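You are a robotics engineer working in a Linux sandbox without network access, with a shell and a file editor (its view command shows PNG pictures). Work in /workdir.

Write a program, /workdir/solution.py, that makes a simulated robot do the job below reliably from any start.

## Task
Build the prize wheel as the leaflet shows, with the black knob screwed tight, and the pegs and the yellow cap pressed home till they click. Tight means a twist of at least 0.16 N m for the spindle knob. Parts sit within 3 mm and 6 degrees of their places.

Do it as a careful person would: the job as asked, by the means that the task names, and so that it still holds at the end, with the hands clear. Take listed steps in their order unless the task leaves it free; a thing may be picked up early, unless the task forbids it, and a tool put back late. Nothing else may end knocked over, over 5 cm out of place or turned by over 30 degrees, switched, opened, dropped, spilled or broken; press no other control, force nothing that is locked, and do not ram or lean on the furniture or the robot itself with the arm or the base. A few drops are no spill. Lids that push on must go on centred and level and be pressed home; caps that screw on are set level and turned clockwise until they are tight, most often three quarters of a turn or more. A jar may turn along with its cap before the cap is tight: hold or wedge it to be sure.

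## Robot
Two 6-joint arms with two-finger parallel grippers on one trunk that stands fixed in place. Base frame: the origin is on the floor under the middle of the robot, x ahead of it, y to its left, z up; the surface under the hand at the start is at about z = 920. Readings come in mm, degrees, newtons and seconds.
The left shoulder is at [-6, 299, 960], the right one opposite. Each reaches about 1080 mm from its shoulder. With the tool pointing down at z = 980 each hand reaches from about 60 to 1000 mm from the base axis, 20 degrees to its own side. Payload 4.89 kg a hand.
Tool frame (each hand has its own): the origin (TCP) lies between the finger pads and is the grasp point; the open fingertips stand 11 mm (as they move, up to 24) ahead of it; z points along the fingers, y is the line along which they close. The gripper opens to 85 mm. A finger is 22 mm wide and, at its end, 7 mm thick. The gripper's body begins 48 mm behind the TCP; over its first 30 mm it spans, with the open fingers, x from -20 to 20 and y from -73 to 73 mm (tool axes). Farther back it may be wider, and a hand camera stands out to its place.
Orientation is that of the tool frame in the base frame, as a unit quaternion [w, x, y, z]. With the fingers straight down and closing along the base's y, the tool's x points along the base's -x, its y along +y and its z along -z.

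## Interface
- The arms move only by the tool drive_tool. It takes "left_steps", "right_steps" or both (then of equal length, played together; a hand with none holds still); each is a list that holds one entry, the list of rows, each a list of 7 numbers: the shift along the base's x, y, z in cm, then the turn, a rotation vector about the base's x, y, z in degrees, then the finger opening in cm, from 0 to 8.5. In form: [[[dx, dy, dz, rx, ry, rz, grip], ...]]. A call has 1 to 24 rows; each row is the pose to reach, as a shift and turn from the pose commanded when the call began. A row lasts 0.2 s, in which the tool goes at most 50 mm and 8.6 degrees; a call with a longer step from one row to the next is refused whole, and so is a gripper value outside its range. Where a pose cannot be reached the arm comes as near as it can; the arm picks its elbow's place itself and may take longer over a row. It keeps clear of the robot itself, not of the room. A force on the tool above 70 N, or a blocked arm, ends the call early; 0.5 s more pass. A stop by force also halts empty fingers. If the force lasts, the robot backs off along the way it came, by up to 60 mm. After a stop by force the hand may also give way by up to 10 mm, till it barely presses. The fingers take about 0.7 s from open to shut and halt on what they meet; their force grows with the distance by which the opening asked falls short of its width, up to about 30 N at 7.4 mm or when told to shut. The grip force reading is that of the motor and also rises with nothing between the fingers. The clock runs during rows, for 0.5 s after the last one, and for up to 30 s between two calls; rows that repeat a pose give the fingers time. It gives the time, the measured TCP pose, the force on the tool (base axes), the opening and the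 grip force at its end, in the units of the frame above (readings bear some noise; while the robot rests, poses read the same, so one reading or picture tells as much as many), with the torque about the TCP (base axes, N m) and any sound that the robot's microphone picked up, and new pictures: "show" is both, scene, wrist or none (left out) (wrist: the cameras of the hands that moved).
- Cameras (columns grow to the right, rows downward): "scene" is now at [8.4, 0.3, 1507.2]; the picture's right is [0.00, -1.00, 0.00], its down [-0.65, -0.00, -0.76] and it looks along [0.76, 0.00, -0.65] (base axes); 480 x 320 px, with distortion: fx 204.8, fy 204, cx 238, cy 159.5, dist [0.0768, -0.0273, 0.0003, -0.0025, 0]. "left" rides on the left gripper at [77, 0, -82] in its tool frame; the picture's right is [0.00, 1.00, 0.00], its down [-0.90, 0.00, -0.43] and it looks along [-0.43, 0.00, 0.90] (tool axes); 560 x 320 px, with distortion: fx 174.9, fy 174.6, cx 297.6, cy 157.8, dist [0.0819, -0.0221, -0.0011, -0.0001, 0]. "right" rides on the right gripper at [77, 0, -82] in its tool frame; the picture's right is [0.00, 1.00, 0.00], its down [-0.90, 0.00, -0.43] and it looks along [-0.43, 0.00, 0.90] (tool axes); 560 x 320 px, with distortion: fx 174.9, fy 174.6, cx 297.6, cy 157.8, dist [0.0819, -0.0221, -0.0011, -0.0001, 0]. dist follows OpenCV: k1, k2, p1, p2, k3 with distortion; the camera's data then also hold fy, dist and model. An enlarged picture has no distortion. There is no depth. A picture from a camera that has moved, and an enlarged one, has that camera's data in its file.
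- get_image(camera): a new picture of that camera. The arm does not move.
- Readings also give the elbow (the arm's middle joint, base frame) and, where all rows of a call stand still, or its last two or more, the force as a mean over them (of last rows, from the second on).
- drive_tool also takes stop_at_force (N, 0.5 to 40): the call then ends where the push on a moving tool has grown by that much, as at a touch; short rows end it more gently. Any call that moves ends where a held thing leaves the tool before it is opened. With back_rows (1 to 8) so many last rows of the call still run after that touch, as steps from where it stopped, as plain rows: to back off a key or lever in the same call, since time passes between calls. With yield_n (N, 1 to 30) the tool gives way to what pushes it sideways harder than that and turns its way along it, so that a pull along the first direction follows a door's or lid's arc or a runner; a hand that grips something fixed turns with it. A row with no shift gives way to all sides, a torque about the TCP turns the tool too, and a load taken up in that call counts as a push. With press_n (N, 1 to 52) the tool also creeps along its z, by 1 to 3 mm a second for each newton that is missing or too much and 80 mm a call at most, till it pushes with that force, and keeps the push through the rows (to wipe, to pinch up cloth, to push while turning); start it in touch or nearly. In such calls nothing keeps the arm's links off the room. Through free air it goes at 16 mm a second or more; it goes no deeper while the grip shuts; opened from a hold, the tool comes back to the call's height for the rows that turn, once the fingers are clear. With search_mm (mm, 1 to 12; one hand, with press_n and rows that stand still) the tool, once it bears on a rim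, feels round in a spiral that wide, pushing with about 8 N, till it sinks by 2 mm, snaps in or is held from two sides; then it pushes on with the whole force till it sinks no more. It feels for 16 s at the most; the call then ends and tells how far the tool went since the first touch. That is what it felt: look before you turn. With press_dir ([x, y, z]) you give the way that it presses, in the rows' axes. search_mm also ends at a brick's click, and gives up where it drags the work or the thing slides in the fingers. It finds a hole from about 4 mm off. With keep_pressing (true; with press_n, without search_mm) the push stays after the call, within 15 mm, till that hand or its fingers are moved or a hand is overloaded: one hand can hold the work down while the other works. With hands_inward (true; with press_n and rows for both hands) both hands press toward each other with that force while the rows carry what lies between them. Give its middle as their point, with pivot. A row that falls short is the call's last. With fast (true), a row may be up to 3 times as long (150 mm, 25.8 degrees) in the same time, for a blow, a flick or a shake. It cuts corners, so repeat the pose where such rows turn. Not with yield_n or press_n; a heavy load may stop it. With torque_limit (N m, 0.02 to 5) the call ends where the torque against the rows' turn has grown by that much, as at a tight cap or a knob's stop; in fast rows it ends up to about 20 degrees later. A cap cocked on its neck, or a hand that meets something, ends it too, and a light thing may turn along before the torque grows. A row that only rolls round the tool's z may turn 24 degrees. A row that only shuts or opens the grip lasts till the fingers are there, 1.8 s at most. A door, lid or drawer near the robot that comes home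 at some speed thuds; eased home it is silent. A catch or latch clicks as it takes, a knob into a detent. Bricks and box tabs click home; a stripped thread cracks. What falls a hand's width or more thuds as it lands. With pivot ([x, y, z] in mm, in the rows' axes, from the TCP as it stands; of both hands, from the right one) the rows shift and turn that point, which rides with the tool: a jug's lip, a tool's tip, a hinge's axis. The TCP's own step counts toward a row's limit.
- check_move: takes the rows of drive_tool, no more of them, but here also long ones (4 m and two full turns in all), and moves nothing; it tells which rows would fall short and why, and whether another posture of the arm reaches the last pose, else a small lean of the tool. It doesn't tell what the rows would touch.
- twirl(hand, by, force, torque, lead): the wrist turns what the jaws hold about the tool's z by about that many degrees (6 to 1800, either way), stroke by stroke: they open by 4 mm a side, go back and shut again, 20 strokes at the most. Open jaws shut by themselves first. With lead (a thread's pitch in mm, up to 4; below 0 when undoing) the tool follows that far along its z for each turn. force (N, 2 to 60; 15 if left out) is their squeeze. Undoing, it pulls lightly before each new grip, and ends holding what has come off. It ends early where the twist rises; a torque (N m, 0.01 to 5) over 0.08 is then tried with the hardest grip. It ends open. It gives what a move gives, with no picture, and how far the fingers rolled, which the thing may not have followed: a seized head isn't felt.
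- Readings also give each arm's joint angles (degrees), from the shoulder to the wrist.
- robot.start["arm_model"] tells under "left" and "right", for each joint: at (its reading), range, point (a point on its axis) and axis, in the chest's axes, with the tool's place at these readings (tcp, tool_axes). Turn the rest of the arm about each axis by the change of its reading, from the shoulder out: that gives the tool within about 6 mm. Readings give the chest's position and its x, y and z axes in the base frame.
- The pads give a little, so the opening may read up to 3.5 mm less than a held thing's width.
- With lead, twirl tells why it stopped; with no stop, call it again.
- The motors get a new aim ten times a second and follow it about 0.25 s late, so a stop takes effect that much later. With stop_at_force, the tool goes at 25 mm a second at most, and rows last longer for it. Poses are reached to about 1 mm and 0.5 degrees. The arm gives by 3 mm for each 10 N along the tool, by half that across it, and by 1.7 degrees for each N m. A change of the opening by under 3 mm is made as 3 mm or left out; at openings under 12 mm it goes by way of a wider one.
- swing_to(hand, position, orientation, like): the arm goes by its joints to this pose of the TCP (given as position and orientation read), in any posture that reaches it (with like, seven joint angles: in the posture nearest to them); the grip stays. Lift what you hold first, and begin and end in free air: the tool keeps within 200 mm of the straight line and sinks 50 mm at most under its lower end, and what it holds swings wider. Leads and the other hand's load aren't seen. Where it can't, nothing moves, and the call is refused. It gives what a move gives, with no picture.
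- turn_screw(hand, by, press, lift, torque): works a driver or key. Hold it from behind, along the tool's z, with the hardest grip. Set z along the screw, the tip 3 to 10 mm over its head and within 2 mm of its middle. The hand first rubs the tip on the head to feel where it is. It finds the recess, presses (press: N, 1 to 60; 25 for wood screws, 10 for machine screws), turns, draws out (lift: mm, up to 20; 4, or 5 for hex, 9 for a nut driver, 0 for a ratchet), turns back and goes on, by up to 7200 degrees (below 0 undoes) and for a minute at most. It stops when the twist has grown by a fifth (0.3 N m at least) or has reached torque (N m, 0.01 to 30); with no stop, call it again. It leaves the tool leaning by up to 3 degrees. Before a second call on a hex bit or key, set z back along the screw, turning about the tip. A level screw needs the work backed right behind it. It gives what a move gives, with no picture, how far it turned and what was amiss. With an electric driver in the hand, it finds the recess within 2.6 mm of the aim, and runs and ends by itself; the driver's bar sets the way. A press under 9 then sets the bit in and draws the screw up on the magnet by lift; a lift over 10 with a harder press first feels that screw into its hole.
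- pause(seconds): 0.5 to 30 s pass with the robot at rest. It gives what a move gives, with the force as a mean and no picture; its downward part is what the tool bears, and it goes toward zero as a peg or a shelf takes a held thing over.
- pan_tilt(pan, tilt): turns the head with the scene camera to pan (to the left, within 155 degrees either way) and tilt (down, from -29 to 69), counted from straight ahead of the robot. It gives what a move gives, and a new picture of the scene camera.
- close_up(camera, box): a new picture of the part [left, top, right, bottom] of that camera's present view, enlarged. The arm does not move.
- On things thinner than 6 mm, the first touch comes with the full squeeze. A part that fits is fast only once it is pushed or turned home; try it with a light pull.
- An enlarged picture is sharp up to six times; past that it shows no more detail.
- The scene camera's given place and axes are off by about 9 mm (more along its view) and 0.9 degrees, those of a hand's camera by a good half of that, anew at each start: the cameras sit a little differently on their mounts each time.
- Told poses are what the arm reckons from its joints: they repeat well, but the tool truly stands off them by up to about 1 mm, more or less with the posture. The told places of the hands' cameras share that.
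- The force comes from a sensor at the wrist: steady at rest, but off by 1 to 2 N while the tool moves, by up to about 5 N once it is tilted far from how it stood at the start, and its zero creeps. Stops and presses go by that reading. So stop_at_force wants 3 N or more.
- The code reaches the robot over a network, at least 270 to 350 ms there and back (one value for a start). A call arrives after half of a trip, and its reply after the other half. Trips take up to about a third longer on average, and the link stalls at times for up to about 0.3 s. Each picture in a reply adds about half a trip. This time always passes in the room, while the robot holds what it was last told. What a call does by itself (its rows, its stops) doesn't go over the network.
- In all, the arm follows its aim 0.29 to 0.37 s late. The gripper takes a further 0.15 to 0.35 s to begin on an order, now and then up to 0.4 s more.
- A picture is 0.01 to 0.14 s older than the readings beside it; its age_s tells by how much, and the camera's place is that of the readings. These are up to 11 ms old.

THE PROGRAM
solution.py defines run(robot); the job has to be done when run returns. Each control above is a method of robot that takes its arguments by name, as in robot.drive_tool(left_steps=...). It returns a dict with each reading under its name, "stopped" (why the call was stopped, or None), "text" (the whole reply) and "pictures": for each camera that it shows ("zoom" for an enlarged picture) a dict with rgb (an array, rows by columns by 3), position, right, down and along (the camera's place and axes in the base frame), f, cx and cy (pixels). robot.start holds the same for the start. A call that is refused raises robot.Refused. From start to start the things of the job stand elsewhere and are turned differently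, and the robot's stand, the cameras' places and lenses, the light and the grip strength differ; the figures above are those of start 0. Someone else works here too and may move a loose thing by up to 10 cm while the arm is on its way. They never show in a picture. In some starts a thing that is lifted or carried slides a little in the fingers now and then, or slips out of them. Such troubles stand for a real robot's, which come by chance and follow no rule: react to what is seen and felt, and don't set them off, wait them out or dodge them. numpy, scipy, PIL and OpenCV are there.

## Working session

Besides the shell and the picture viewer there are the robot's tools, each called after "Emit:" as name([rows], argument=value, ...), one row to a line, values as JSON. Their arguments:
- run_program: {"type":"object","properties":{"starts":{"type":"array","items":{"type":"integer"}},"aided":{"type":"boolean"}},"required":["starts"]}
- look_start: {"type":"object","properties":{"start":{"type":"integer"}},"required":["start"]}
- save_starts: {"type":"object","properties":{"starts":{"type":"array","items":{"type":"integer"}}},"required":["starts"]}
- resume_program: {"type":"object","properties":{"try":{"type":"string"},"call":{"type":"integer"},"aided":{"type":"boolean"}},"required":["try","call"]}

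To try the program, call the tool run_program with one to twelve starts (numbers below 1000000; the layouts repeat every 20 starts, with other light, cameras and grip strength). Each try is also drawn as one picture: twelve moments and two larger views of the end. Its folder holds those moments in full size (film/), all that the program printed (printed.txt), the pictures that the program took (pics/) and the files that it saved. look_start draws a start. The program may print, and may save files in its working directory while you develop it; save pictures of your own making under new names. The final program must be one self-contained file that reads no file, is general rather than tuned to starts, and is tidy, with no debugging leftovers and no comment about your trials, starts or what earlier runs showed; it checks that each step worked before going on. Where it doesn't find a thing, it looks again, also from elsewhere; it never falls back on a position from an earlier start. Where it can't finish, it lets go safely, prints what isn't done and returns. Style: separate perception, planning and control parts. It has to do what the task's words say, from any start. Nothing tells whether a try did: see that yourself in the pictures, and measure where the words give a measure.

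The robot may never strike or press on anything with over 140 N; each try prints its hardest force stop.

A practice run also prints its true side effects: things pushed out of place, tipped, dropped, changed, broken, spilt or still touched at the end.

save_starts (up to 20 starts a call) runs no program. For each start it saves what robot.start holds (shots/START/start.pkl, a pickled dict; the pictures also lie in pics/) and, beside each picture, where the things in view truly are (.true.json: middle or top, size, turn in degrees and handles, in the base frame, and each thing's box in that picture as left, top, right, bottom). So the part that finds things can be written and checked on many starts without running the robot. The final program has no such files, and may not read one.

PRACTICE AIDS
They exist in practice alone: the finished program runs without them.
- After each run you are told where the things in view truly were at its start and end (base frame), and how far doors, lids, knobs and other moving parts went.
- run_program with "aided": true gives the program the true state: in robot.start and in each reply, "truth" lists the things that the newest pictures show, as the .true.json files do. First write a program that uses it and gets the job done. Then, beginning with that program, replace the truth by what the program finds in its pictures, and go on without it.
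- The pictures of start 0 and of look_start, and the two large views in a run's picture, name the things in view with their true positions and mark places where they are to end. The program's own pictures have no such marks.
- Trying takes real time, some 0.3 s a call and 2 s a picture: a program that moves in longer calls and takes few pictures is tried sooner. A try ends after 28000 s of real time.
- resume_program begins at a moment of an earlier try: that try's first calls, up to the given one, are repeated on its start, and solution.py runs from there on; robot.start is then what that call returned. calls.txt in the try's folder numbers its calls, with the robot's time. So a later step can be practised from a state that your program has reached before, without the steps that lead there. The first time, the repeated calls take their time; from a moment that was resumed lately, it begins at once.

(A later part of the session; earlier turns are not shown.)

Emit:
run_program(starts=[0,1,2,4,5,8,10,11,12,14,16,19], aided=true)

```text
start 0: the program ran to its end; ended at 38 s after 20 calls; force stops 0; side effects: none; picture: runs/010_start0/film.png
truly, at the start (base frame, mm): brass bearing middle [828.0, 122.0, 950.0], turned -90.0 degrees; painted wheel middle [658.0, 157.0, 954.0], turned -90.0 degrees; hub plate middle [828.0, 202.0, 952.0], turned -90.0 degrees; pointer post middle [808.0, -208.0, 980.0], turned -90.0 degrees; pointer arrow middle [804.0, -288.0, 953.0], turned -90.0 degrees; wheel peg middle [593.0, -208.0, 956.0], turned -90.0 degrees; wheel peg middle [593.0, -258.0, 956.0], turned -90.0 degrees; wheel peg middle [593.0, -308.0, 956.0], turned -90.0 degrees; wheel peg middle [648.0, -208.0, 956.0], turned -90.0 degrees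; wheel peg middle [648.0, -258.0, 956.0], turned -90.0 degrees; wheel peg middle [648.0, -308.0, 956.0], turned -90.0 degrees; spindle knob middle [723.0, -213.0, 951.0], turned -90.0 degrees; pointer cap middle [723.0, -293.0, 948.0], turned -90.0 degrees
truly, at the end (base frame, mm): brass bearing middle [828.0, 122.0, 950.0], turned -90.0 degrees; painted wheel middle [658.0, 157.0, 954.0], turned -90.0 degrees; hub plate middle [828.0, 202.0, 952.0], turned -90.0 degrees; pointer post middle [808.0, -208.0, 980.0], turned -90.0 degrees; pointer arrow middle [804.0, -288.0, 953.0], turned -90.0 degrees; wheel peg middle [593.0, -208.0, 956.0], turned -90.0 degrees; wheel peg middle [593.0, -258.0, 956.0], turned -90.0 degrees; wheel peg middle [593.0, -308.0, 956.0], turned -90.0 degrees; wheel peg middle [648.0, -208.0, 956.0], turned -90.0 degrees; wheel peg middle [648.0, -258.0, 956.0], turned -90.0 degrees; wheel peg middle [648.0, -308.0, 956.0], turned -90.0 degrees; spindle knob middle [723.0, -213.0, 951.0], turned -90.0 degrees; pointer cap middle [723.0, -293.0, 948.0], turned -90.0 degrees; wheel plinth middle [672.0, -48.0, 980.0], turned -90.0 degrees; prize wheel board middle [718.0, -48.0, 939.0], turned -90.0 degrees; dinner bun middle [840.0, -445.0, 942.0]
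left [ 670.  156. 1075.] (np.float64(160.46820439023975), np.float64(11.756799546373072))
left [ 604.  122. 1066.] (np.float64(202.92921322393386), np.float64(-53.728650989562965))
left [ 652.  156. 1118.] (np.float64(256.77446447365435), np.float64(13.084973689423824))
left [ 606.  192. 1066.] (np.float64(227.1803274877259), np.float64(79.59379265259508))
[ 703.  142. 1130.]
[ 703.  -48. 1130.]
[ 703. -238. 1130.]

start 1: the program ran to its end; ended at 34 s after 20 calls; force stops 0; side effects: none; picture: runs/010_start1/film.png
truly, at the start (base frame, mm): brass bearing middle [778.0, 172.0, 950.0], turned -90.0 degrees; painted wheel middle [608.0, 207.0, 954.0], turned -90.0 degrees; hub plate middle [778.0, 252.0, 952.0], turned -90.0 degrees; pointer post middle [758.0, -158.0, 980.0], turned -90.0 degrees; pointer arrow middle [754.0, -238.0, 953.0], turned -90.0 degrees; wheel peg middle [543.0, -158.0, 956.0], turned -90.0 degrees; wheel peg middle [543.0, -208.0, 956.0], turned -90.0 degrees; wheel peg middle [543.0, -258.0, 956.0], turned -90.0 degrees; wheel peg middle [598.0, -158.0, 956.0], turned -90.0 degrees; wheel peg middle [598.0, -208.0, 956.0], turned -90.0 degrees; wheel peg middle [598.0, -258.0, 956.0], turned -90.0 degrees; spindle knob middle [673.0, -163.0, 951.0], turned -90.0 degrees; pointer cap middle [673.0, -243.0, 948.0], turned -90.0 degrees; wheel plinth middle [622.0, 2.0, 980.0], turned -90.0 degrees
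truly, at the end (base frame, mm): brass bearing middle [778.0, 172.0, 950.0], turned -90.0 degrees; painted wheel middle [608.0, 207.0, 954.0], turned -90.0 degrees; hub plate middle [778.0, 252.0, 952.0], turned -90.0 degrees; pointer post middle [758.0, -158.0, 980.0], turned -90.0 degrees; pointer arrow middle [754.0, -238.0, 953.0], turned -90.0 degrees; wheel peg middle [543.0, -158.0, 956.0], turned -90.0 degrees; wheel peg middle [543.0, -208.0, 956.0], turned -90.0 degrees; wheel peg middle [543.0, -258.0, 956.0], turned -90.0 degrees; wheel peg middle [598.0, -158.0, 956.0], turned -90.0 degrees; wheel peg middle [598.0, -208.0, 956.0], turned -90.0 degrees; wheel peg middle [598.0, -258.0, 956.0], turned -90.0 degrees; spindle knob middle [673.0, -163.0, 951.0], turned -90.0 degrees; pointer cap middle [673.0, -243.0, 948.0], turned -90.0 degrees; wheel plinth middle [622.0, 2.0, 980.0], turned -90.0 degrees; prize wheel board middle [668.0, 2.0, 939.0], turned -90.0 degrees; dinner bun middle [790.0, -395.0, 942.0]
left [ 619.  207. 1075.] (np.float64(216.23268011039818), np.float64(7.934432120124958))
left [ 554.  172. 1066.] (np.float64(258.97631716976446), np.float64(-57.43135022510892))
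left [ 601.  207. 1117.] (np.float64(312.0033220171838), np.float64(9.060367241192983))
left [ 555.  241. 1066.] (np.float64(280.1746335335556), np.float64(75.08469752144077))
[ 653.  192. 1130.]
[ 653.    2. 1130.]
[ 653. -188. 1130.]

start 2: the program ran to its end; ended at 34 s after 20 calls; force stops 0; side effects: none; picture: runs/010_start2/film.png
truly, at the start (base frame, mm): brass bearing middle [828.0, 272.0, 950.0], turned -90.0 degrees; painted wheel middle [658.0, 307.0, 954.0], turned -90.0 degrees; hub plate middle [828.0, 352.0, 952.0], turned -90.0 degrees; pointer post middle [808.0, -58.0, 980.0], turned -90.0 degrees; pointer arrow middle [804.0, -138.0, 953.0], turned -90.0 degrees; wheel peg middle [593.0, -58.0, 956.0], turned -90.0 degrees; wheel peg middle [593.0, -108.0, 956.0], turned -90.0 degrees; wheel peg middle [593.0, -158.0, 956.0], turned -90.0 degrees; wheel peg middle [648.0, -58.0, 956.0], turned -90.0 degrees; wheel peg middle [648.0, -108.0, 956.0], turned -90.0 degrees; wheel peg middle [648.0, -158.0, 956.0], turned -90.0 degrees; spindle knob middle [723.0, -63.0, 951.0], turned -90.0 degrees; pointer cap middle [723.0, -143.0, 948.0], turned -90.0 degrees; wheel plinth middle [672.0, 102.0, 980.0], turned -90.0 degrees; prize wheel board middle [718.0, 102.0, 939.0], turned -90.0 degrees; dinner bun middle [840.0, -295.0, 942.0]
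truly, at the end (base frame, mm): brass bearing middle [828.0, 272.0, 950.0], turned -90.0 degrees; painted wheel middle [658.0, 307.0, 954.0], turned -90.0 degrees; hub plate middle [828.0, 352.0, 952.0], turned -90.0 degrees; pointer post middle [808.0, -58.0, 980.0], turned -90.0 degrees; pointer arrow middle [804.0, -138.0, 953.0], turned -90.0 degrees; wheel peg middle [593.0, -58.0, 956.0], turned -90.0 degrees; wheel peg middle [593.0, -108.0, 956.0], turned -90.0 degrees; wheel peg middle [593.0, -158.0, 956.0], turned -90.0 degrees; wheel peg middle [648.0, -58.0, 956.0], turned -90.0 degrees; wheel peg middle [648.0, -108.0, 956.0], turned -90.0 degrees; wheel peg middle [648.0, -158.0, 956.0], turned -90.0 degrees; spindle knob middle [723.0, -63.0, 951.0], turned -90.0 degrees; pointer cap middle [723.0, -143.0, 948.0], turned -90.0 degrees; wheel plinth middle [672.0, 102.0, 980.0], turned -90.0 degrees; prize wheel board middle [718.0, 102.0, 939.0], turned -90.0 degrees; dinner bun middle [840.0, -295.0, 942.0]
left [ 671.  307. 1075.] (np.float64(197.0639654377967), np.float64(-1.9462208021304936))
left [ 605.  271. 1066.] (np.float64(248.93167242670825), np.float64(-68.4147717150743))
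left [ 653.  307. 1118.] (np.float64(299.4679211721377), np.float64(-2.202856902163622))
left [ 605.  343. 1066.] (np.float64(260.2994970344679), np.float64(63.96724581988299))
[ 703.  292. 1130.]
[ 703.  102. 1130.]
[ 703.  -88. 1130.]

start 4: the program ran to its end; ended at 36 s after 20 calls; force stops 0; side effects: none; picture: runs/010_start4/film.png
truly, at the start (base frame, mm): brass bearing middle [828.0, 122.0, 950.0], turned -90.0 degrees; painted wheel middle [658.0, 157.0, 954.0], turned -90.0 degrees; hub plate middle [828.0, 202.0, 952.0], turned -90.0 degrees; pointer post middle [808.0, -208.0, 980.0], turned -90.0 degrees; pointer arrow middle [804.0, -288.0, 953.0], turned -90.0 degrees; wheel peg middle [593.0, -208.0, 956.0], turned -90.0 degrees; wheel peg middle [593.0, -258.0, 956.0], turned -90.0 degrees; wheel peg middle [593.0, -308.0, 956.0], turned -90.0 degrees; wheel peg middle [648.0, -208.0, 956.0], turned -90.0 degrees; wheel peg middle [648.0, -258.0, 956.0], turned -90.0 degrees; wheel peg middle [648.0, -308.0, 956.0], turned -90.0 degrees; spindle knob middle [723.0, -213.0, 951.0], turned -90.0 degrees; pointer cap middle [723.0, -293.0, 948.0], turned -90.0 degrees; wheel plinth middle [672.0, -48.0, 980.0], turned -90.0 degrees; prize wheel board middle [718.0, -48.0, 939.0], turned -90.0 degrees; measuring cup middle [689.0, 380.0, 950.0], turned 110.0 degrees
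truly, at the end (base frame, mm): brass bearing middle [828.0, 122.0, 950.0], turned -90.0 degrees; painted wheel middle [658.0, 157.0, 954.0], turned -90.0 degrees; hub plate middle [828.0, 202.0, 952.0], turned -90.0 degrees; pointer post middle [808.0, -208.0, 980.0], turned -90.0 degrees; pointer arrow middle [804.0, -288.0, 953.0], turned -90.0 degrees; wheel peg middle [593.0, -208.0, 956.0], turned -90.0 degrees; wheel peg middle [593.0, -258.0, 956.0], turned -90.0 degrees; wheel peg middle [593.0, -308.0, 956.0], turned -90.0 degrees; wheel peg middle [648.0, -208.0, 956.0], turned -90.0 degrees; wheel peg middle [648.0, -258.0, 956.0], turned -90.0 degrees; wheel peg middle [648.0, -308.0, 956.0], turned -90.0 degrees; spindle knob middle [723.0, -213.0, 951.0], turned -90.0 degrees; pointer cap middle [723.0, -293.0, 948.0], turned -90.0 degrees; wheel plinth middle [672.0, -48.0, 980.0], turned -90.0 degrees; prize wheel board middle [718.0, -48.0, 939.0], turned -90.0 degrees; dinner bun middle [840.0, -445.0, 942.0]
left [ 671.  157. 1075.] (np.float64(159.62729699482225), np.float64(11.700754059327739))
left [ 605.  121. 1066.] (np.float64(201.80342737714875), np.float64(-53.6656857788402))
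left [ 653.  157. 1118.] (np.float64(255.83875134412233), np.float64(13.022213220411567))
left [ 606.  193. 1066.] (np.float64(227.48227833046906), np.float64(79.48467349942226))
[ 703.  142. 1130.]
[ 703.  -48. 1130.]
[ 703. -238. 1130.]

start 5: the program ran to its end; ended at 35 s after 20 calls; force stops 0; side effects: none; picture: runs/010_start5/film.png
truly, at the start (base frame, mm): brass bearing middle [778.0, 222.0, 950.0], turned -90.0 degrees; painted wheel middle [608.0, 257.0, 954.0], turned -90.0 degrees; hub plate middle [778.0, 302.0, 952.0], turned -90.0 degrees; pointer post middle [758.0, -108.0, 980.0], turned -90.0 degrees; pointer arrow middle [754.0, -188.0, 953.0], turned -90.0 degrees; wheel peg middle [543.0, -108.0, 956.0], turned -90.0 degrees; wheel peg middle [543.0, -158.0, 956.0], turned -90.0 degrees; wheel peg middle [543.0, -208.0, 956.0], turned -90.0 degrees; wheel peg middle [598.0, -108.0, 956.0], turned -90.0 degrees; wheel peg middle [598.0, -158.0, 956.0], turned -90.0 degrees; wheel peg middle [598.0, -208.0, 956.0], turned -90.0 degrees; spindle knob middle [673.0, -113.0, 951.0], turned -90.0 degrees; pointer cap middle [673.0, -193.0, 948.0], turned -90.0 degrees; wheel plinth middle [622.0, 52.0, 980.0], turned -90.0 degrees; prize wheel board middle [668.0, 52.0, 939.0], turned -90.0 degrees
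truly, at the end (base frame, mm): brass bearing middle [778.0, 222.0, 950.0], turned -90.0 degrees; painted wheel middle [608.0, 257.0, 954.0], turned -90.0 degrees; hub plate middle [778.0, 302.0, 952.0], turned -90.0 degrees; pointer post middle [758.0, -108.0, 980.0], turned -90.0 degrees; pointer arrow middle [754.0, -188.0, 953.0], turned -90.0 degrees; wheel peg middle [543.0, -108.0, 956.0], turned -90.0 degrees; wheel peg middle [543.0, -158.0, 956.0], turned -90.0 degrees; wheel peg middle [543.0, -208.0, 956.0], turned -90.0 degrees; wheel peg middle [598.0, -108.0, 956.0], turned -90.0 degrees; wheel peg middle [598.0, -158.0, 956.0], turned -90.0 degrees; wheel peg middle [598.0, -208.0, 956.0], turned -90.0 degrees; spindle knob middle [673.0, -113.0, 951.0], turned -90.0 degrees; pointer cap middle [673.0, -193.0, 948.0], turned -90.0 degrees; wheel plinth middle [622.0, 52.0, 980.0], turned -90.0 degrees; prize wheel board middle [668.0, 52.0, 939.0], turned -90.0 degrees; dinner bun middle [790.0, -345.0, 942.0]
left [ 620.  256. 1074.] (np.float64(228.6957549803402), np.float64(3.010749465171822))
left [ 554.  222. 1066.] (np.float64(275.1397446768783), np.float64(-62.693479087384006))
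left [ 602.  256. 1117.] (np.float64(326.41630942173487), np.float64(3.4621839264341587))
left [ 555.  292. 1066.] (np.float64(291.59515333007175), np.float64(69.3107834952126))
[ 653.  242. 1130.]
[ 653.   52. 1130.]
[ 653. -138. 1130.]

start 8: the program ran to its end; ended at 33 s after 20 calls; force stops 0; side effects: none; picture: runs/010_start8/film.png
truly, at the start (base frame, mm): brass bearing middle [778.0, 222.0, 950.0], turned -90.0 degrees; painted wheel middle [608.0, 257.0, 954.0], turned -90.0 degrees; hub plate middle [778.0, 302.0, 952.0], turned -90.0 degrees; pointer post middle [758.0, -108.0, 980.0], turned -90.0 degrees; pointer arrow middle [754.0, -188.0, 953.0], turned -90.0 degrees; wheel peg middle [543.0, -108.0, 956.0], turned -90.0 degrees; wheel peg middle [543.0, -158.0, 956.0], turned -90.0 degrees; wheel peg middle [543.0, -208.0, 956.0], turned -90.0 degrees; wheel peg middle [598.0, -108.0, 956.0], turned -90.0 degrees; wheel peg middle [598.0, -158.0, 956.0], turned -90.0 degrees; wheel peg middle [598.0, -208.0, 956.0], turned -90.0 degrees; spindle knob middle [673.0, -113.0, 951.0], turned -90.0 degrees; pointer cap middle [673.0, -193.0, 948.0], turned -90.0 degrees; wheel plinth middle [622.0, 52.0, 980.0], turned -90.0 degrees; prize wheel board middle [668.0, 52.0, 939.0], turned -90.0 degrees; measuring cup middle [639.0, 480.0, 950.0], turned 110.0 degrees
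truly, at the end (base frame, mm): brass bearing middle [778.0, 222.0, 950.0], turned -90.0 degrees; painted wheel middle [608.0, 257.0, 954.0], turned -90.0 degrees; hub plate middle [778.0, 302.0, 952.0], turned -90.0 degrees; pointer post middle [758.0, -108.0, 980.0], turned -90.0 degrees; pointer arrow middle [754.0, -188.0, 953.0], turned -90.0 degrees; wheel peg middle [543.0, -108.0, 956.0], turned -90.0 degrees; wheel peg middle [543.0, -158.0, 956.0], turned -90.0 degrees; wheel peg middle [543.0, -208.0, 956.0], turned -90.0 degrees; wheel peg middle [598.0, -108.0, 956.0], turned -90.0 degrees; wheel peg middle [598.0, -158.0, 956.0], turned -90.0 degrees; wheel peg middle [598.0, -208.0, 956.0], turned -90.0 degrees; spindle knob middle [673.0, -113.0, 951.0], turned -90.0 degrees; pointer cap middle [673.0, -193.0, 948.0], turned -90.0 degrees; wheel plinth middle [622.0, 52.0, 980.0], turned -90.0 degrees; prize wheel board middle [668.0, 52.0, 939.0], turned -90.0 degrees; dinner bun middle [790.0, -345.0, 942.0]
left [ 620.  257. 1074.] (np.float64(229.28645324088052), np.float64(2.958348517923429))
left [ 555.  222. 1066.] (np.float64(275.21372255941276), np.float64(-62.775312342058264))
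left [ 602.  257. 1117.] (np.float64(327.111004780258), np.float64(3.4022203633386656))
left [ 555.  292. 1066.] (np.float64(292.10319358864706), np.float64(69.33903302677868))
[ 653.  242. 1130.]
[ 653.   52. 1130.]
[ 653. -138. 1130.]

start 10: the program ran to its end; ended at 37 s after 20 calls; force stops 0; side effects: none; picture: runs/010_start10/film.png
truly, at the start (base frame, mm): brass bearing middle [878.0, 122.0, 950.0], turned -90.0 degrees; painted wheel middle [708.0, 157.0, 954.0], turned -90.0 degrees; hub plate middle [878.0, 202.0, 952.0], turned -90.0 degrees; pointer post middle [858.0, -208.0, 980.0], turned -90.0 degrees; pointer arrow middle [854.0, -288.0, 953.0], turned -90.0 degrees; wheel peg middle [643.0, -208.0, 956.0], turned -90.0 degrees; wheel peg middle [643.0, -258.0, 956.0], turned -90.0 degrees; wheel peg middle [643.0, -308.0, 956.0], turned -90.0 degrees; wheel peg middle [698.0, -208.0, 956.0], turned -90.0 degrees; wheel peg middle [698.0, -258.0, 956.0], turned -90.0 degrees; wheel peg middle [698.0, -308.0, 956.0], turned -90.0 degrees; spindle knob middle [773.0, -213.0, 951.0], turned -90.0 degrees; pointer cap middle [773.0, -293.0, 948.0], turned -90.0 degrees; dinner bun middle [890.0, -445.0, 942.0]; dinner bun middle [891.0, -541.0, 944.0]; baking sheet middle [950.0, -490.0, 930.0], turned 180.0 degrees
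truly, at the end (base frame, mm): brass bearing middle [878.0, 122.0, 950.0], turned -90.0 degrees; painted wheel middle [708.0, 157.0, 954.0], turned -90.0 degrees; hub plate middle [878.0, 202.0, 952.0], turned -90.0 degrees; pointer post middle [858.0, -208.0, 980.0], turned -90.0 degrees; pointer arrow middle [854.0, -288.0, 953.0], turned -90.0 degrees; wheel peg middle [643.0, -208.0, 956.0], turned -90.0 degrees; wheel peg middle [643.0, -258.0, 956.0], turned -90.0 degrees; wheel peg middle [643.0, -308.0, 956.0], turned -90.0 degrees; wheel peg middle [698.0, -208.0, 956.0], turned -90.0 degrees; wheel peg middle [698.0, -258.0, 956.0], turned -90.0 degrees; wheel peg middle [698.0, -308.0, 956.0], turned -90.0 degrees; spindle knob middle [773.0, -213.0, 951.0], turned -90.0 degrees; pointer cap middle [773.0, -293.0, 948.0], turned -90.0 degrees; wheel plinth middle [722.0, -48.0, 980.0], turned -90.0 degrees; prize wheel board middle [768.0, -48.0, 939.0], turned -90.0 degrees; dinner bun middle [890.0, -445.0, 942.0]
left [ 720.  156. 1075.] (np.float64(120.3701020954702), np.float64(10.936095821311383))
left [ 654.  121. 1066.] (np.float64(165.03673382350394), np.float64(-54.90570982717593))
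left [ 702.  156. 1118.] (np.float64(219.33110067316682), np.float64(11.988495709945976))
left [ 656.  192. 1066.] (np.float64(188.3991034037483), np.float64(78.81850076321358))
[ 753.  142. 1130.]
[ 726.48678447  -30.08214851 1130.        ]
[ 753. -238. 1130.]

start 11: the program ran to its end; ended at 34 s after 20 calls; force stops 0; side effects: none; picture: runs/010_start11/film.png
truly, at the start (base frame, mm): brass bearing middle [778.0, 322.0, 950.0], turned -90.0 degrees; painted wheel middle [608.0, 357.0, 954.0], turned -90.0 degrees; hub plate middle [778.0, 402.0, 952.0], turned -90.0 degrees; pointer post middle [758.0, -8.0, 980.0], turned -90.0 degrees; pointer arrow middle [754.0, -88.0, 953.0], turned -90.0 degrees; wheel peg middle [543.0, -8.0, 956.0], turned -90.0 degrees; wheel peg middle [543.0, -58.0, 956.0], turned -90.0 degrees; wheel peg middle [543.0, -108.0, 956.0], turned -90.0 degrees; wheel peg middle [598.0, -8.0, 956.0], turned -90.0 degrees; wheel peg middle [598.0, -58.0, 956.0], turned -90.0 degrees; wheel peg middle [598.0, -108.0, 956.0], turned -90.0 degrees; spindle knob middle [673.0, -13.0, 951.0], turned -90.0 degrees; pointer cap middle [673.0, -93.0, 948.0], turned -90.0 degrees; wheel plinth middle [622.0, 152.0, 980.0], turned -90.0 degrees; prize wheel board middle [668.0, 152.0, 939.0], turned -90.0 degrees
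truly, at the end (base frame, mm): brass bearing middle [778.0, 322.0, 950.0], turned -90.0 degrees; painted wheel middle [608.0, 357.0, 954.0], turned -90.0 degrees; hub plate middle [778.0, 402.0, 952.0], turned -90.0 degrees; pointer post middle [758.0, -8.0, 980.0], turned -90.0 degrees; pointer arrow middle [754.0, -88.0, 953.0], turned -90.0 degrees; wheel peg middle [543.0, -8.0, 956.0], turned -90.0 degrees; wheel peg middle [543.0, -58.0, 956.0], turned -90.0 degrees; wheel peg middle [543.0, -108.0, 956.0], turned -90.0 degrees; wheel peg middle [598.0, -8.0, 956.0], turned -90.0 degrees; wheel peg middle [598.0, -58.0, 956.0], turned -90.0 degrees; wheel peg middle [598.0, -108.0, 956.0], turned -90.0 degrees; spindle knob middle [673.0, -13.0, 951.0], turned -90.0 degrees; pointer cap middle [673.0, -93.0, 948.0], turned -90.0 degrees; wheel plinth middle [622.0, 152.0, 980.0], turned -90.0 degrees; prize wheel board middle [668.0, 152.0, 939.0], turned -90.0 degrees; dinner bun middle [790.0, -245.0, 942.0]
left [ 619.  357. 1075.] (np.float64(245.02532523222703), np.float64(-7.305325475421664))
left [ 554.  322. 1066.] (np.float64(297.26906787005544), np.float64(-74.23930590494533))
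left [ 601.  357. 1117.] (np.float64(345.4665740584106), np.float64(-8.50754550579019))
left [ 555.  391. 1066.] (np.float64(303.54088944672674), np.float64(57.62828718138838))
[ 653.  342. 1130.]
[ 653.  152. 1130.]
[ 653.  -38. 1130.]

start 12: the program ran to its end; ended at 36 s after 20 calls; force stops 0; side effects: none; picture: runs/010_start12/film.png
truly, at the start (base frame, mm): brass bearing middle [878.0, 222.0, 950.0], turned -90.0 degrees; painted wheel middle [708.0, 257.0, 954.0], turned -90.0 degrees; hub plate middle [878.0, 302.0, 952.0], turned -90.0 degrees; pointer post middle [858.0, -108.0, 980.0], turned -90.0 degrees; pointer arrow middle [854.0, -188.0, 953.0], turned -90.0 degrees; wheel peg middle [643.0, -108.0, 956.0], turned -90.0 degrees; wheel peg middle [643.0, -158.0, 956.0], turned -90.0 degrees; wheel peg middle [643.0, -208.0, 956.0], turned -90.0 degrees; wheel peg middle [698.0, -108.0, 956.0], turned -90.0 degrees; wheel peg middle [698.0, -158.0, 956.0], turned -90.0 degrees; wheel peg middle [698.0, -208.0, 956.0], turned -90.0 degrees; spindle knob middle [773.0, -113.0, 951.0], turned -90.0 degrees; pointer cap middle [773.0, -193.0, 948.0], turned -90.0 degrees
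truly, at the end (base frame, mm): brass bearing middle [878.0, 222.0, 950.0], turned -90.0 degrees; painted wheel middle [708.0, 257.0, 954.0], turned -90.0 degrees; hub plate middle [878.0, 302.0, 952.0], turned -90.0 degrees; pointer post middle [858.0, -108.0, 980.0], turned -90.0 degrees; pointer arrow middle [854.0, -188.0, 953.0], turned -90.0 degrees; wheel peg middle [643.0, -108.0, 956.0], turned -90.0 degrees; wheel peg middle [643.0, -158.0, 956.0], turned -90.0 degrees; wheel peg middle [643.0, -208.0, 956.0], turned -90.0 degrees; wheel peg middle [698.0, -108.0, 956.0], turned -90.0 degrees; wheel peg middle [698.0, -158.0, 956.0], turned -90.0 degrees; wheel peg middle [698.0, -208.0, 956.0], turned -90.0 degrees; spindle knob middle [773.0, -113.0, 951.0], turned -90.0 degrees; pointer cap middle [773.0, -193.0, 948.0], turned -90.0 degrees; wheel plinth middle [722.0, 52.0, 980.0], turned -90.0 degrees; prize wheel board middle [768.0, 52.0, 939.0], turned -90.0 degrees; dinner bun middle [890.0, -345.0, 942.0]
left [ 719.  257. 1075.] (np.float64(147.98419604461515), np.float64(2.505202817243232))
left [ 655.  223. 1066.] (np.float64(197.7178068202071), np.float64(-63.9756987677602))
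left [ 701.  257. 1117.] (np.float64(251.46462890781095), np.float64(2.772245730284996))
left [ 654.  291. 1066.] (np.float64(213.19805765096748), np.float64(69.47741445367748))
[ 753.  242. 1130.]
[ 753.   52. 1130.]
[ 753. -138. 1130.]

start 14: the program ran to its end; ended at 37 s after 20 calls; force stops 0; side effects: none; picture: runs/010_start14/film.png
truly, at the start (base frame, mm): brass bearing middle [828.0, 322.0, 950.0], turned -90.0 degrees; painted wheel middle [658.0, 357.0, 954.0], turned -90.0 degrees; hub plate middle [828.0, 402.0, 952.0], turned -90.0 degrees; pointer post middle [808.0, -8.0, 980.0], turned -90.0 degrees; pointer arrow middle [804.0, -88.0, 953.0], turned -90.0 degrees; wheel peg middle [593.0, -8.0, 956.0], turned -90.0 degrees; wheel peg middle [593.0, -58.0, 956.0], turned -90.0 degrees; wheel peg middle [593.0, -108.0, 956.0], turned -90.0 degrees; wheel peg middle [648.0, -8.0, 956.0], turned -90.0 degrees; wheel peg middle [648.0, -58.0, 956.0], turned -90.0 degrees; wheel peg middle [648.0, -108.0, 956.0], turned -90.0 degrees; spindle knob middle [723.0, -13.0, 951.0], turned -90.0 degrees; pointer cap middle [723.0, -93.0, 948.0], turned -90.0 degrees; wheel plinth middle [672.0, 152.0, 980.0], turned -90.0 degrees; prize wheel board middle [718.0, 152.0, 939.0], turned -90.0 degrees; dinner bun middle [840.0, -245.0, 942.0]
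truly, at the end (base frame, mm): brass bearing middle [828.0, 322.0, 950.0], turned -90.0 degrees; painted wheel middle [658.0, 357.0, 954.0], turned -90.0 degrees; hub plate middle [828.0, 402.0, 952.0], turned -90.0 degrees; pointer post middle [808.0, -8.0, 980.0], turned -90.0 degrees; pointer arrow middle [804.0, -88.0, 953.0], turned -90.0 degrees; wheel peg middle [593.0, -8.0, 956.0], turned -90.0 degrees; wheel peg middle [593.0, -58.0, 956.0], turned -90.0 degrees; wheel peg middle [593.0, -108.0, 956.0], turned -90.0 degrees; wheel peg middle [648.0, -8.0, 956.0], turned -90.0 degrees; wheel peg middle [648.0, -58.0, 956.0], turned -90.0 degrees; wheel peg middle [648.0, -108.0, 956.0], turned -90.0 degrees; spindle knob middle [723.0, -13.0, 951.0], turned -90.0 degrees; pointer cap middle [723.0, -93.0, 948.0], turned -90.0 degrees; wheel plinth middle [672.0, 152.0, 980.0], turned -90.0 degrees; prize wheel board middle [718.0, 152.0, 939.0], turned -90.0 degrees; dinner bun middle [840.0, -245.0, 942.0]
left [ 670.  356. 1075.] (np.float64(204.2604611308201), np.float64(-6.6544354833440105))
left [ 604.  322. 1066.] (np.float64(258.98449940128546), np.float64(-73.80820492585687))
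left [ 651.  356. 1117.] (np.float64(307.6915906403813), np.float64(-7.5643897440658705))
left [ 605.  392. 1066.] (np.float64(264.23392585713816), np.float64(58.77824995451752))
[ 703.  342. 1130.]
[ 703.  152. 1130.]
[ 703.  -38. 1130.]

start 16: the program ran to its end; ended at 33 s after 20 calls; force stops 0; side effects: none; picture: runs/010_start16/film.png
truly, at the start (base frame, mm): brass bearing middle [778.0, 222.0, 950.0], turned -90.0 degrees; painted wheel middle [608.0, 257.0, 954.0], turned -90.0 degrees; hub plate middle [778.0, 302.0, 952.0], turned -90.0 degrees; pointer post middle [758.0, -108.0, 980.0], turned -90.0 degrees; pointer arrow middle [754.0, -188.0, 953.0], turned -90.0 degrees; wheel peg middle [543.0, -108.0, 956.0], turned -90.0 degrees; wheel peg middle [543.0, -158.0, 956.0], turned -90.0 degrees; wheel peg middle [543.0, -208.0, 956.0], turned -90.0 degrees; wheel peg middle [598.0, -108.0, 956.0], turned -90.0 degrees; wheel peg middle [598.0, -158.0, 956.0], turned -90.0 degrees; wheel peg middle [598.0, -208.0, 956.0], turned -90.0 degrees; spindle knob middle [673.0, -113.0, 951.0], turned -90.0 degrees; pointer cap middle [673.0, -193.0, 948.0], turned -90.0 degrees; wheel plinth middle [622.0, 52.0, 980.0], turned -90.0 degrees; prize wheel board middle [668.0, 52.0, 939.0], turned -90.0 degrees; dinner bun middle [790.0, -345.0, 942.0]
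truly, at the end (base frame, mm): brass bearing middle [778.0, 222.0, 950.0], turned -90.0 degrees; painted wheel middle [608.0, 257.0, 954.0], turned -90.0 degrees; hub plate middle [778.0, 302.0, 952.0], turned -90.0 degrees; pointer post middle [758.0, -108.0, 980.0], turned -90.0 degrees; pointer arrow middle [754.0, -188.0, 953.0], turned -90.0 degrees; wheel peg middle [543.0, -108.0, 956.0], turned -90.0 degrees; wheel peg middle [543.0, -158.0, 956.0], turned -90.0 degrees; wheel peg middle [543.0, -208.0, 956.0], turned -90.0 degrees; wheel peg middle [598.0, -108.0, 956.0], turned -90.0 degrees; wheel peg middle [598.0, -158.0, 956.0], turned -90.0 degrees; wheel peg middle [598.0, -208.0, 956.0], turned -90.0 degrees; spindle knob middle [673.0, -113.0, 951.0], turned -90.0 degrees; pointer cap middle [673.0, -193.0, 948.0], turned -90.0 degrees; wheel plinth middle [622.0, 52.0, 980.0], turned -90.0 degrees; prize wheel board middle [668.0, 52.0, 939.0], turned -90.0 degrees; dinner bun middle [790.0, -345.0, 942.0]
left [ 621.  256. 1075.] (np.float64(227.9643742149293), np.float64(3.030142460910408))
left [ 554.  221. 1066.] (np.float64(274.72060702882357), np.float64(-62.62241060471575))
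left [ 602.  256. 1118.] (np.float64(325.74893882948385), np.float64(3.4854364426567264))
left [ 556.  293. 1066.] (np.float64(291.1453946401914), np.float64(69.25573676894686))
[ 653.  242. 1130.]
[ 653.   52. 1130.]
[ 653. -138. 1130.]

start 19: the program ran to its end; ended at 36 s after 20 calls; force stops 0; side effects: none; picture: runs/010_start19/film.png
truly, at the start (base frame, mm): brass bearing middle [778.0, 222.0, 950.0], turned -90.0 degrees; painted wheel middle [608.0, 257.0, 954.0], turned -90.0 degrees; hub plate middle [778.0, 302.0, 952.0], turned -90.0 degrees; pointer post middle [758.0, -108.0, 980.0], turned -90.0 degrees; pointer arrow middle [754.0, -188.0, 953.0], turned -90.0 degrees; wheel peg middle [543.0, -108.0, 956.0], turned -90.0 degrees; wheel peg middle [543.0, -158.0, 956.0], turned -90.0 degrees; wheel peg middle [543.0, -208.0, 956.0], turned -90.0 degrees; wheel peg middle [598.0, -108.0, 956.0], turned -90.0 degrees; wheel peg middle [598.0, -158.0, 956.0], turned -90.0 degrees; wheel peg middle [598.0, -208.0, 956.0], turned -90.0 degrees; spindle knob middle [673.0, -113.0, 951.0], turned -90.0 degrees; pointer cap middle [673.0, -193.0, 948.0], turned -90.0 degrees; wheel plinth middle [622.0, 52.0, 980.0], turned -90.0 degrees
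truly, at the end (base frame, mm): brass bearing middle [778.0, 222.0, 950.0], turned -90.0 degrees; painted wheel middle [608.0, 257.0, 954.0], turned -90.0 degrees; hub plate middle [778.0, 302.0, 952.0], turned -90.0 degrees; pointer post middle [758.0, -108.0, 980.0], turned -90.0 degrees; pointer arrow middle [754.0, -188.0, 953.0], turned -90.0 degrees; wheel peg middle [543.0, -108.0, 956.0], turned -90.0 degrees; wheel peg middle [543.0, -158.0, 956.0], turned -90.0 degrees; wheel peg middle [543.0, -208.0, 956.0], turned -90.0 degrees; wheel peg middle [598.0, -108.0, 956.0], turned -90.0 degrees; wheel peg middle [598.0, -158.0, 956.0], turned -90.0 degrees; wheel peg middle [598.0, -208.0, 956.0], turned -90.0 degrees; spindle knob middle [673.0, -113.0, 951.0], turned -90.0 degrees; pointer cap middle [673.0, -193.0, 948.0], turned -90.0 degrees; wheel plinth middle [622.0, 52.0, 980.0], turned -90.0 degrees; prize wheel board middle [668.0, 52.0, 939.0], turned -90.0 degrees; dinner bun middle [790.0, -345.0, 942.0]
left [ 621.  256. 1075.] (np.float64(227.7779668357365), np.float64(3.0476863823019538))
left [ 554.  221. 1066.] (np.float64(274.4800712608935), np.float64(-62.61367531200143))
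left [ 602.  256. 1118.] (np.float64(325.65988998334444), np.float64(3.5067145715235952))
left [ 556.  292. 1066.] (np.float64(290.87137079137676), np.float64(69.28618633044391))
[ 653.  242. 1130.]
[ 653.   52. 1130.]
[ 653. -138. 1130.]
```

```bash
cd /workdir; ls -d runs/010*; cat runs/010_start0/printed.txt; ls runs/010_start0/pics; for r in runs/010*; do ls -l --time-style=full-iso $r | awk '/solution|printed/{printf "%s ",$7}'; echo; done
```

```text
runs/010_start0
runs/010_start1
runs/010_start10
runs/010_start11
runs/010_start12
runs/010_start14
runs/010_start16
runs/010_start19
runs/010_start2
runs/010_start4
runs/010_start5
runs/010_start8
left [ 670.  156. 1075.] (np.float64(160.46820439023975), np.float64(11.756799546373072))
left [ 604.  122. 1066.] (np.float64(202.92921322393386), np.float64(-53.728650989562965))
left [ 652.  156. 1118.] (np.float64(256.77446447365435), np.float64(13.084973689423824))
left [ 606.  192. 1066.] (np.float64(227.1803274877259), np.float64(79.59379265259508))
[ 703.  142. 1130.]
[ 703.  -48. 1130.]
[ 703. -238. 1130.]
000_left.json
000_left.png
000_right.json
000_right.png
000_scene.json
000_scene.png
003_scene.json
003_scene.png
004_zoom.json
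004_zoom.png
006_zoom.json
006_zoom.png
009_zoom.json
009_zoom.png
011_zoom.json
011_zoom.png
014_zoom.json
014_zoom.png
016_zoom.json
016_zoom.png
019_zoom.json
019_zoom.png
023_zoom.json
023_zoom.png
024_zoom.json
024_zoom.png
01:21:04.883274820 01:20:25.237307450 
01:21:32.471275828 01:20:56.424182691 
01:20:58.787274597 01:20:19.720138259 
01:21:03.019274752 01:20:26.271289058 
01:20:32.547273638 01:19:54.192447890 
01:21:34.963275919 01:20:56.731927453 
01:21:29.007275702 01:20:53.874546763 
01:21:29.303275712 01:20:51.630872227 
01:20:30.055273547 01:19:50.806113412 
01:21:00.283274652 01:20:22.776858126 
01:20:30.763273573 01:19:52.776958975 
01:20:30.711273571 01:19:54.189166520 
```

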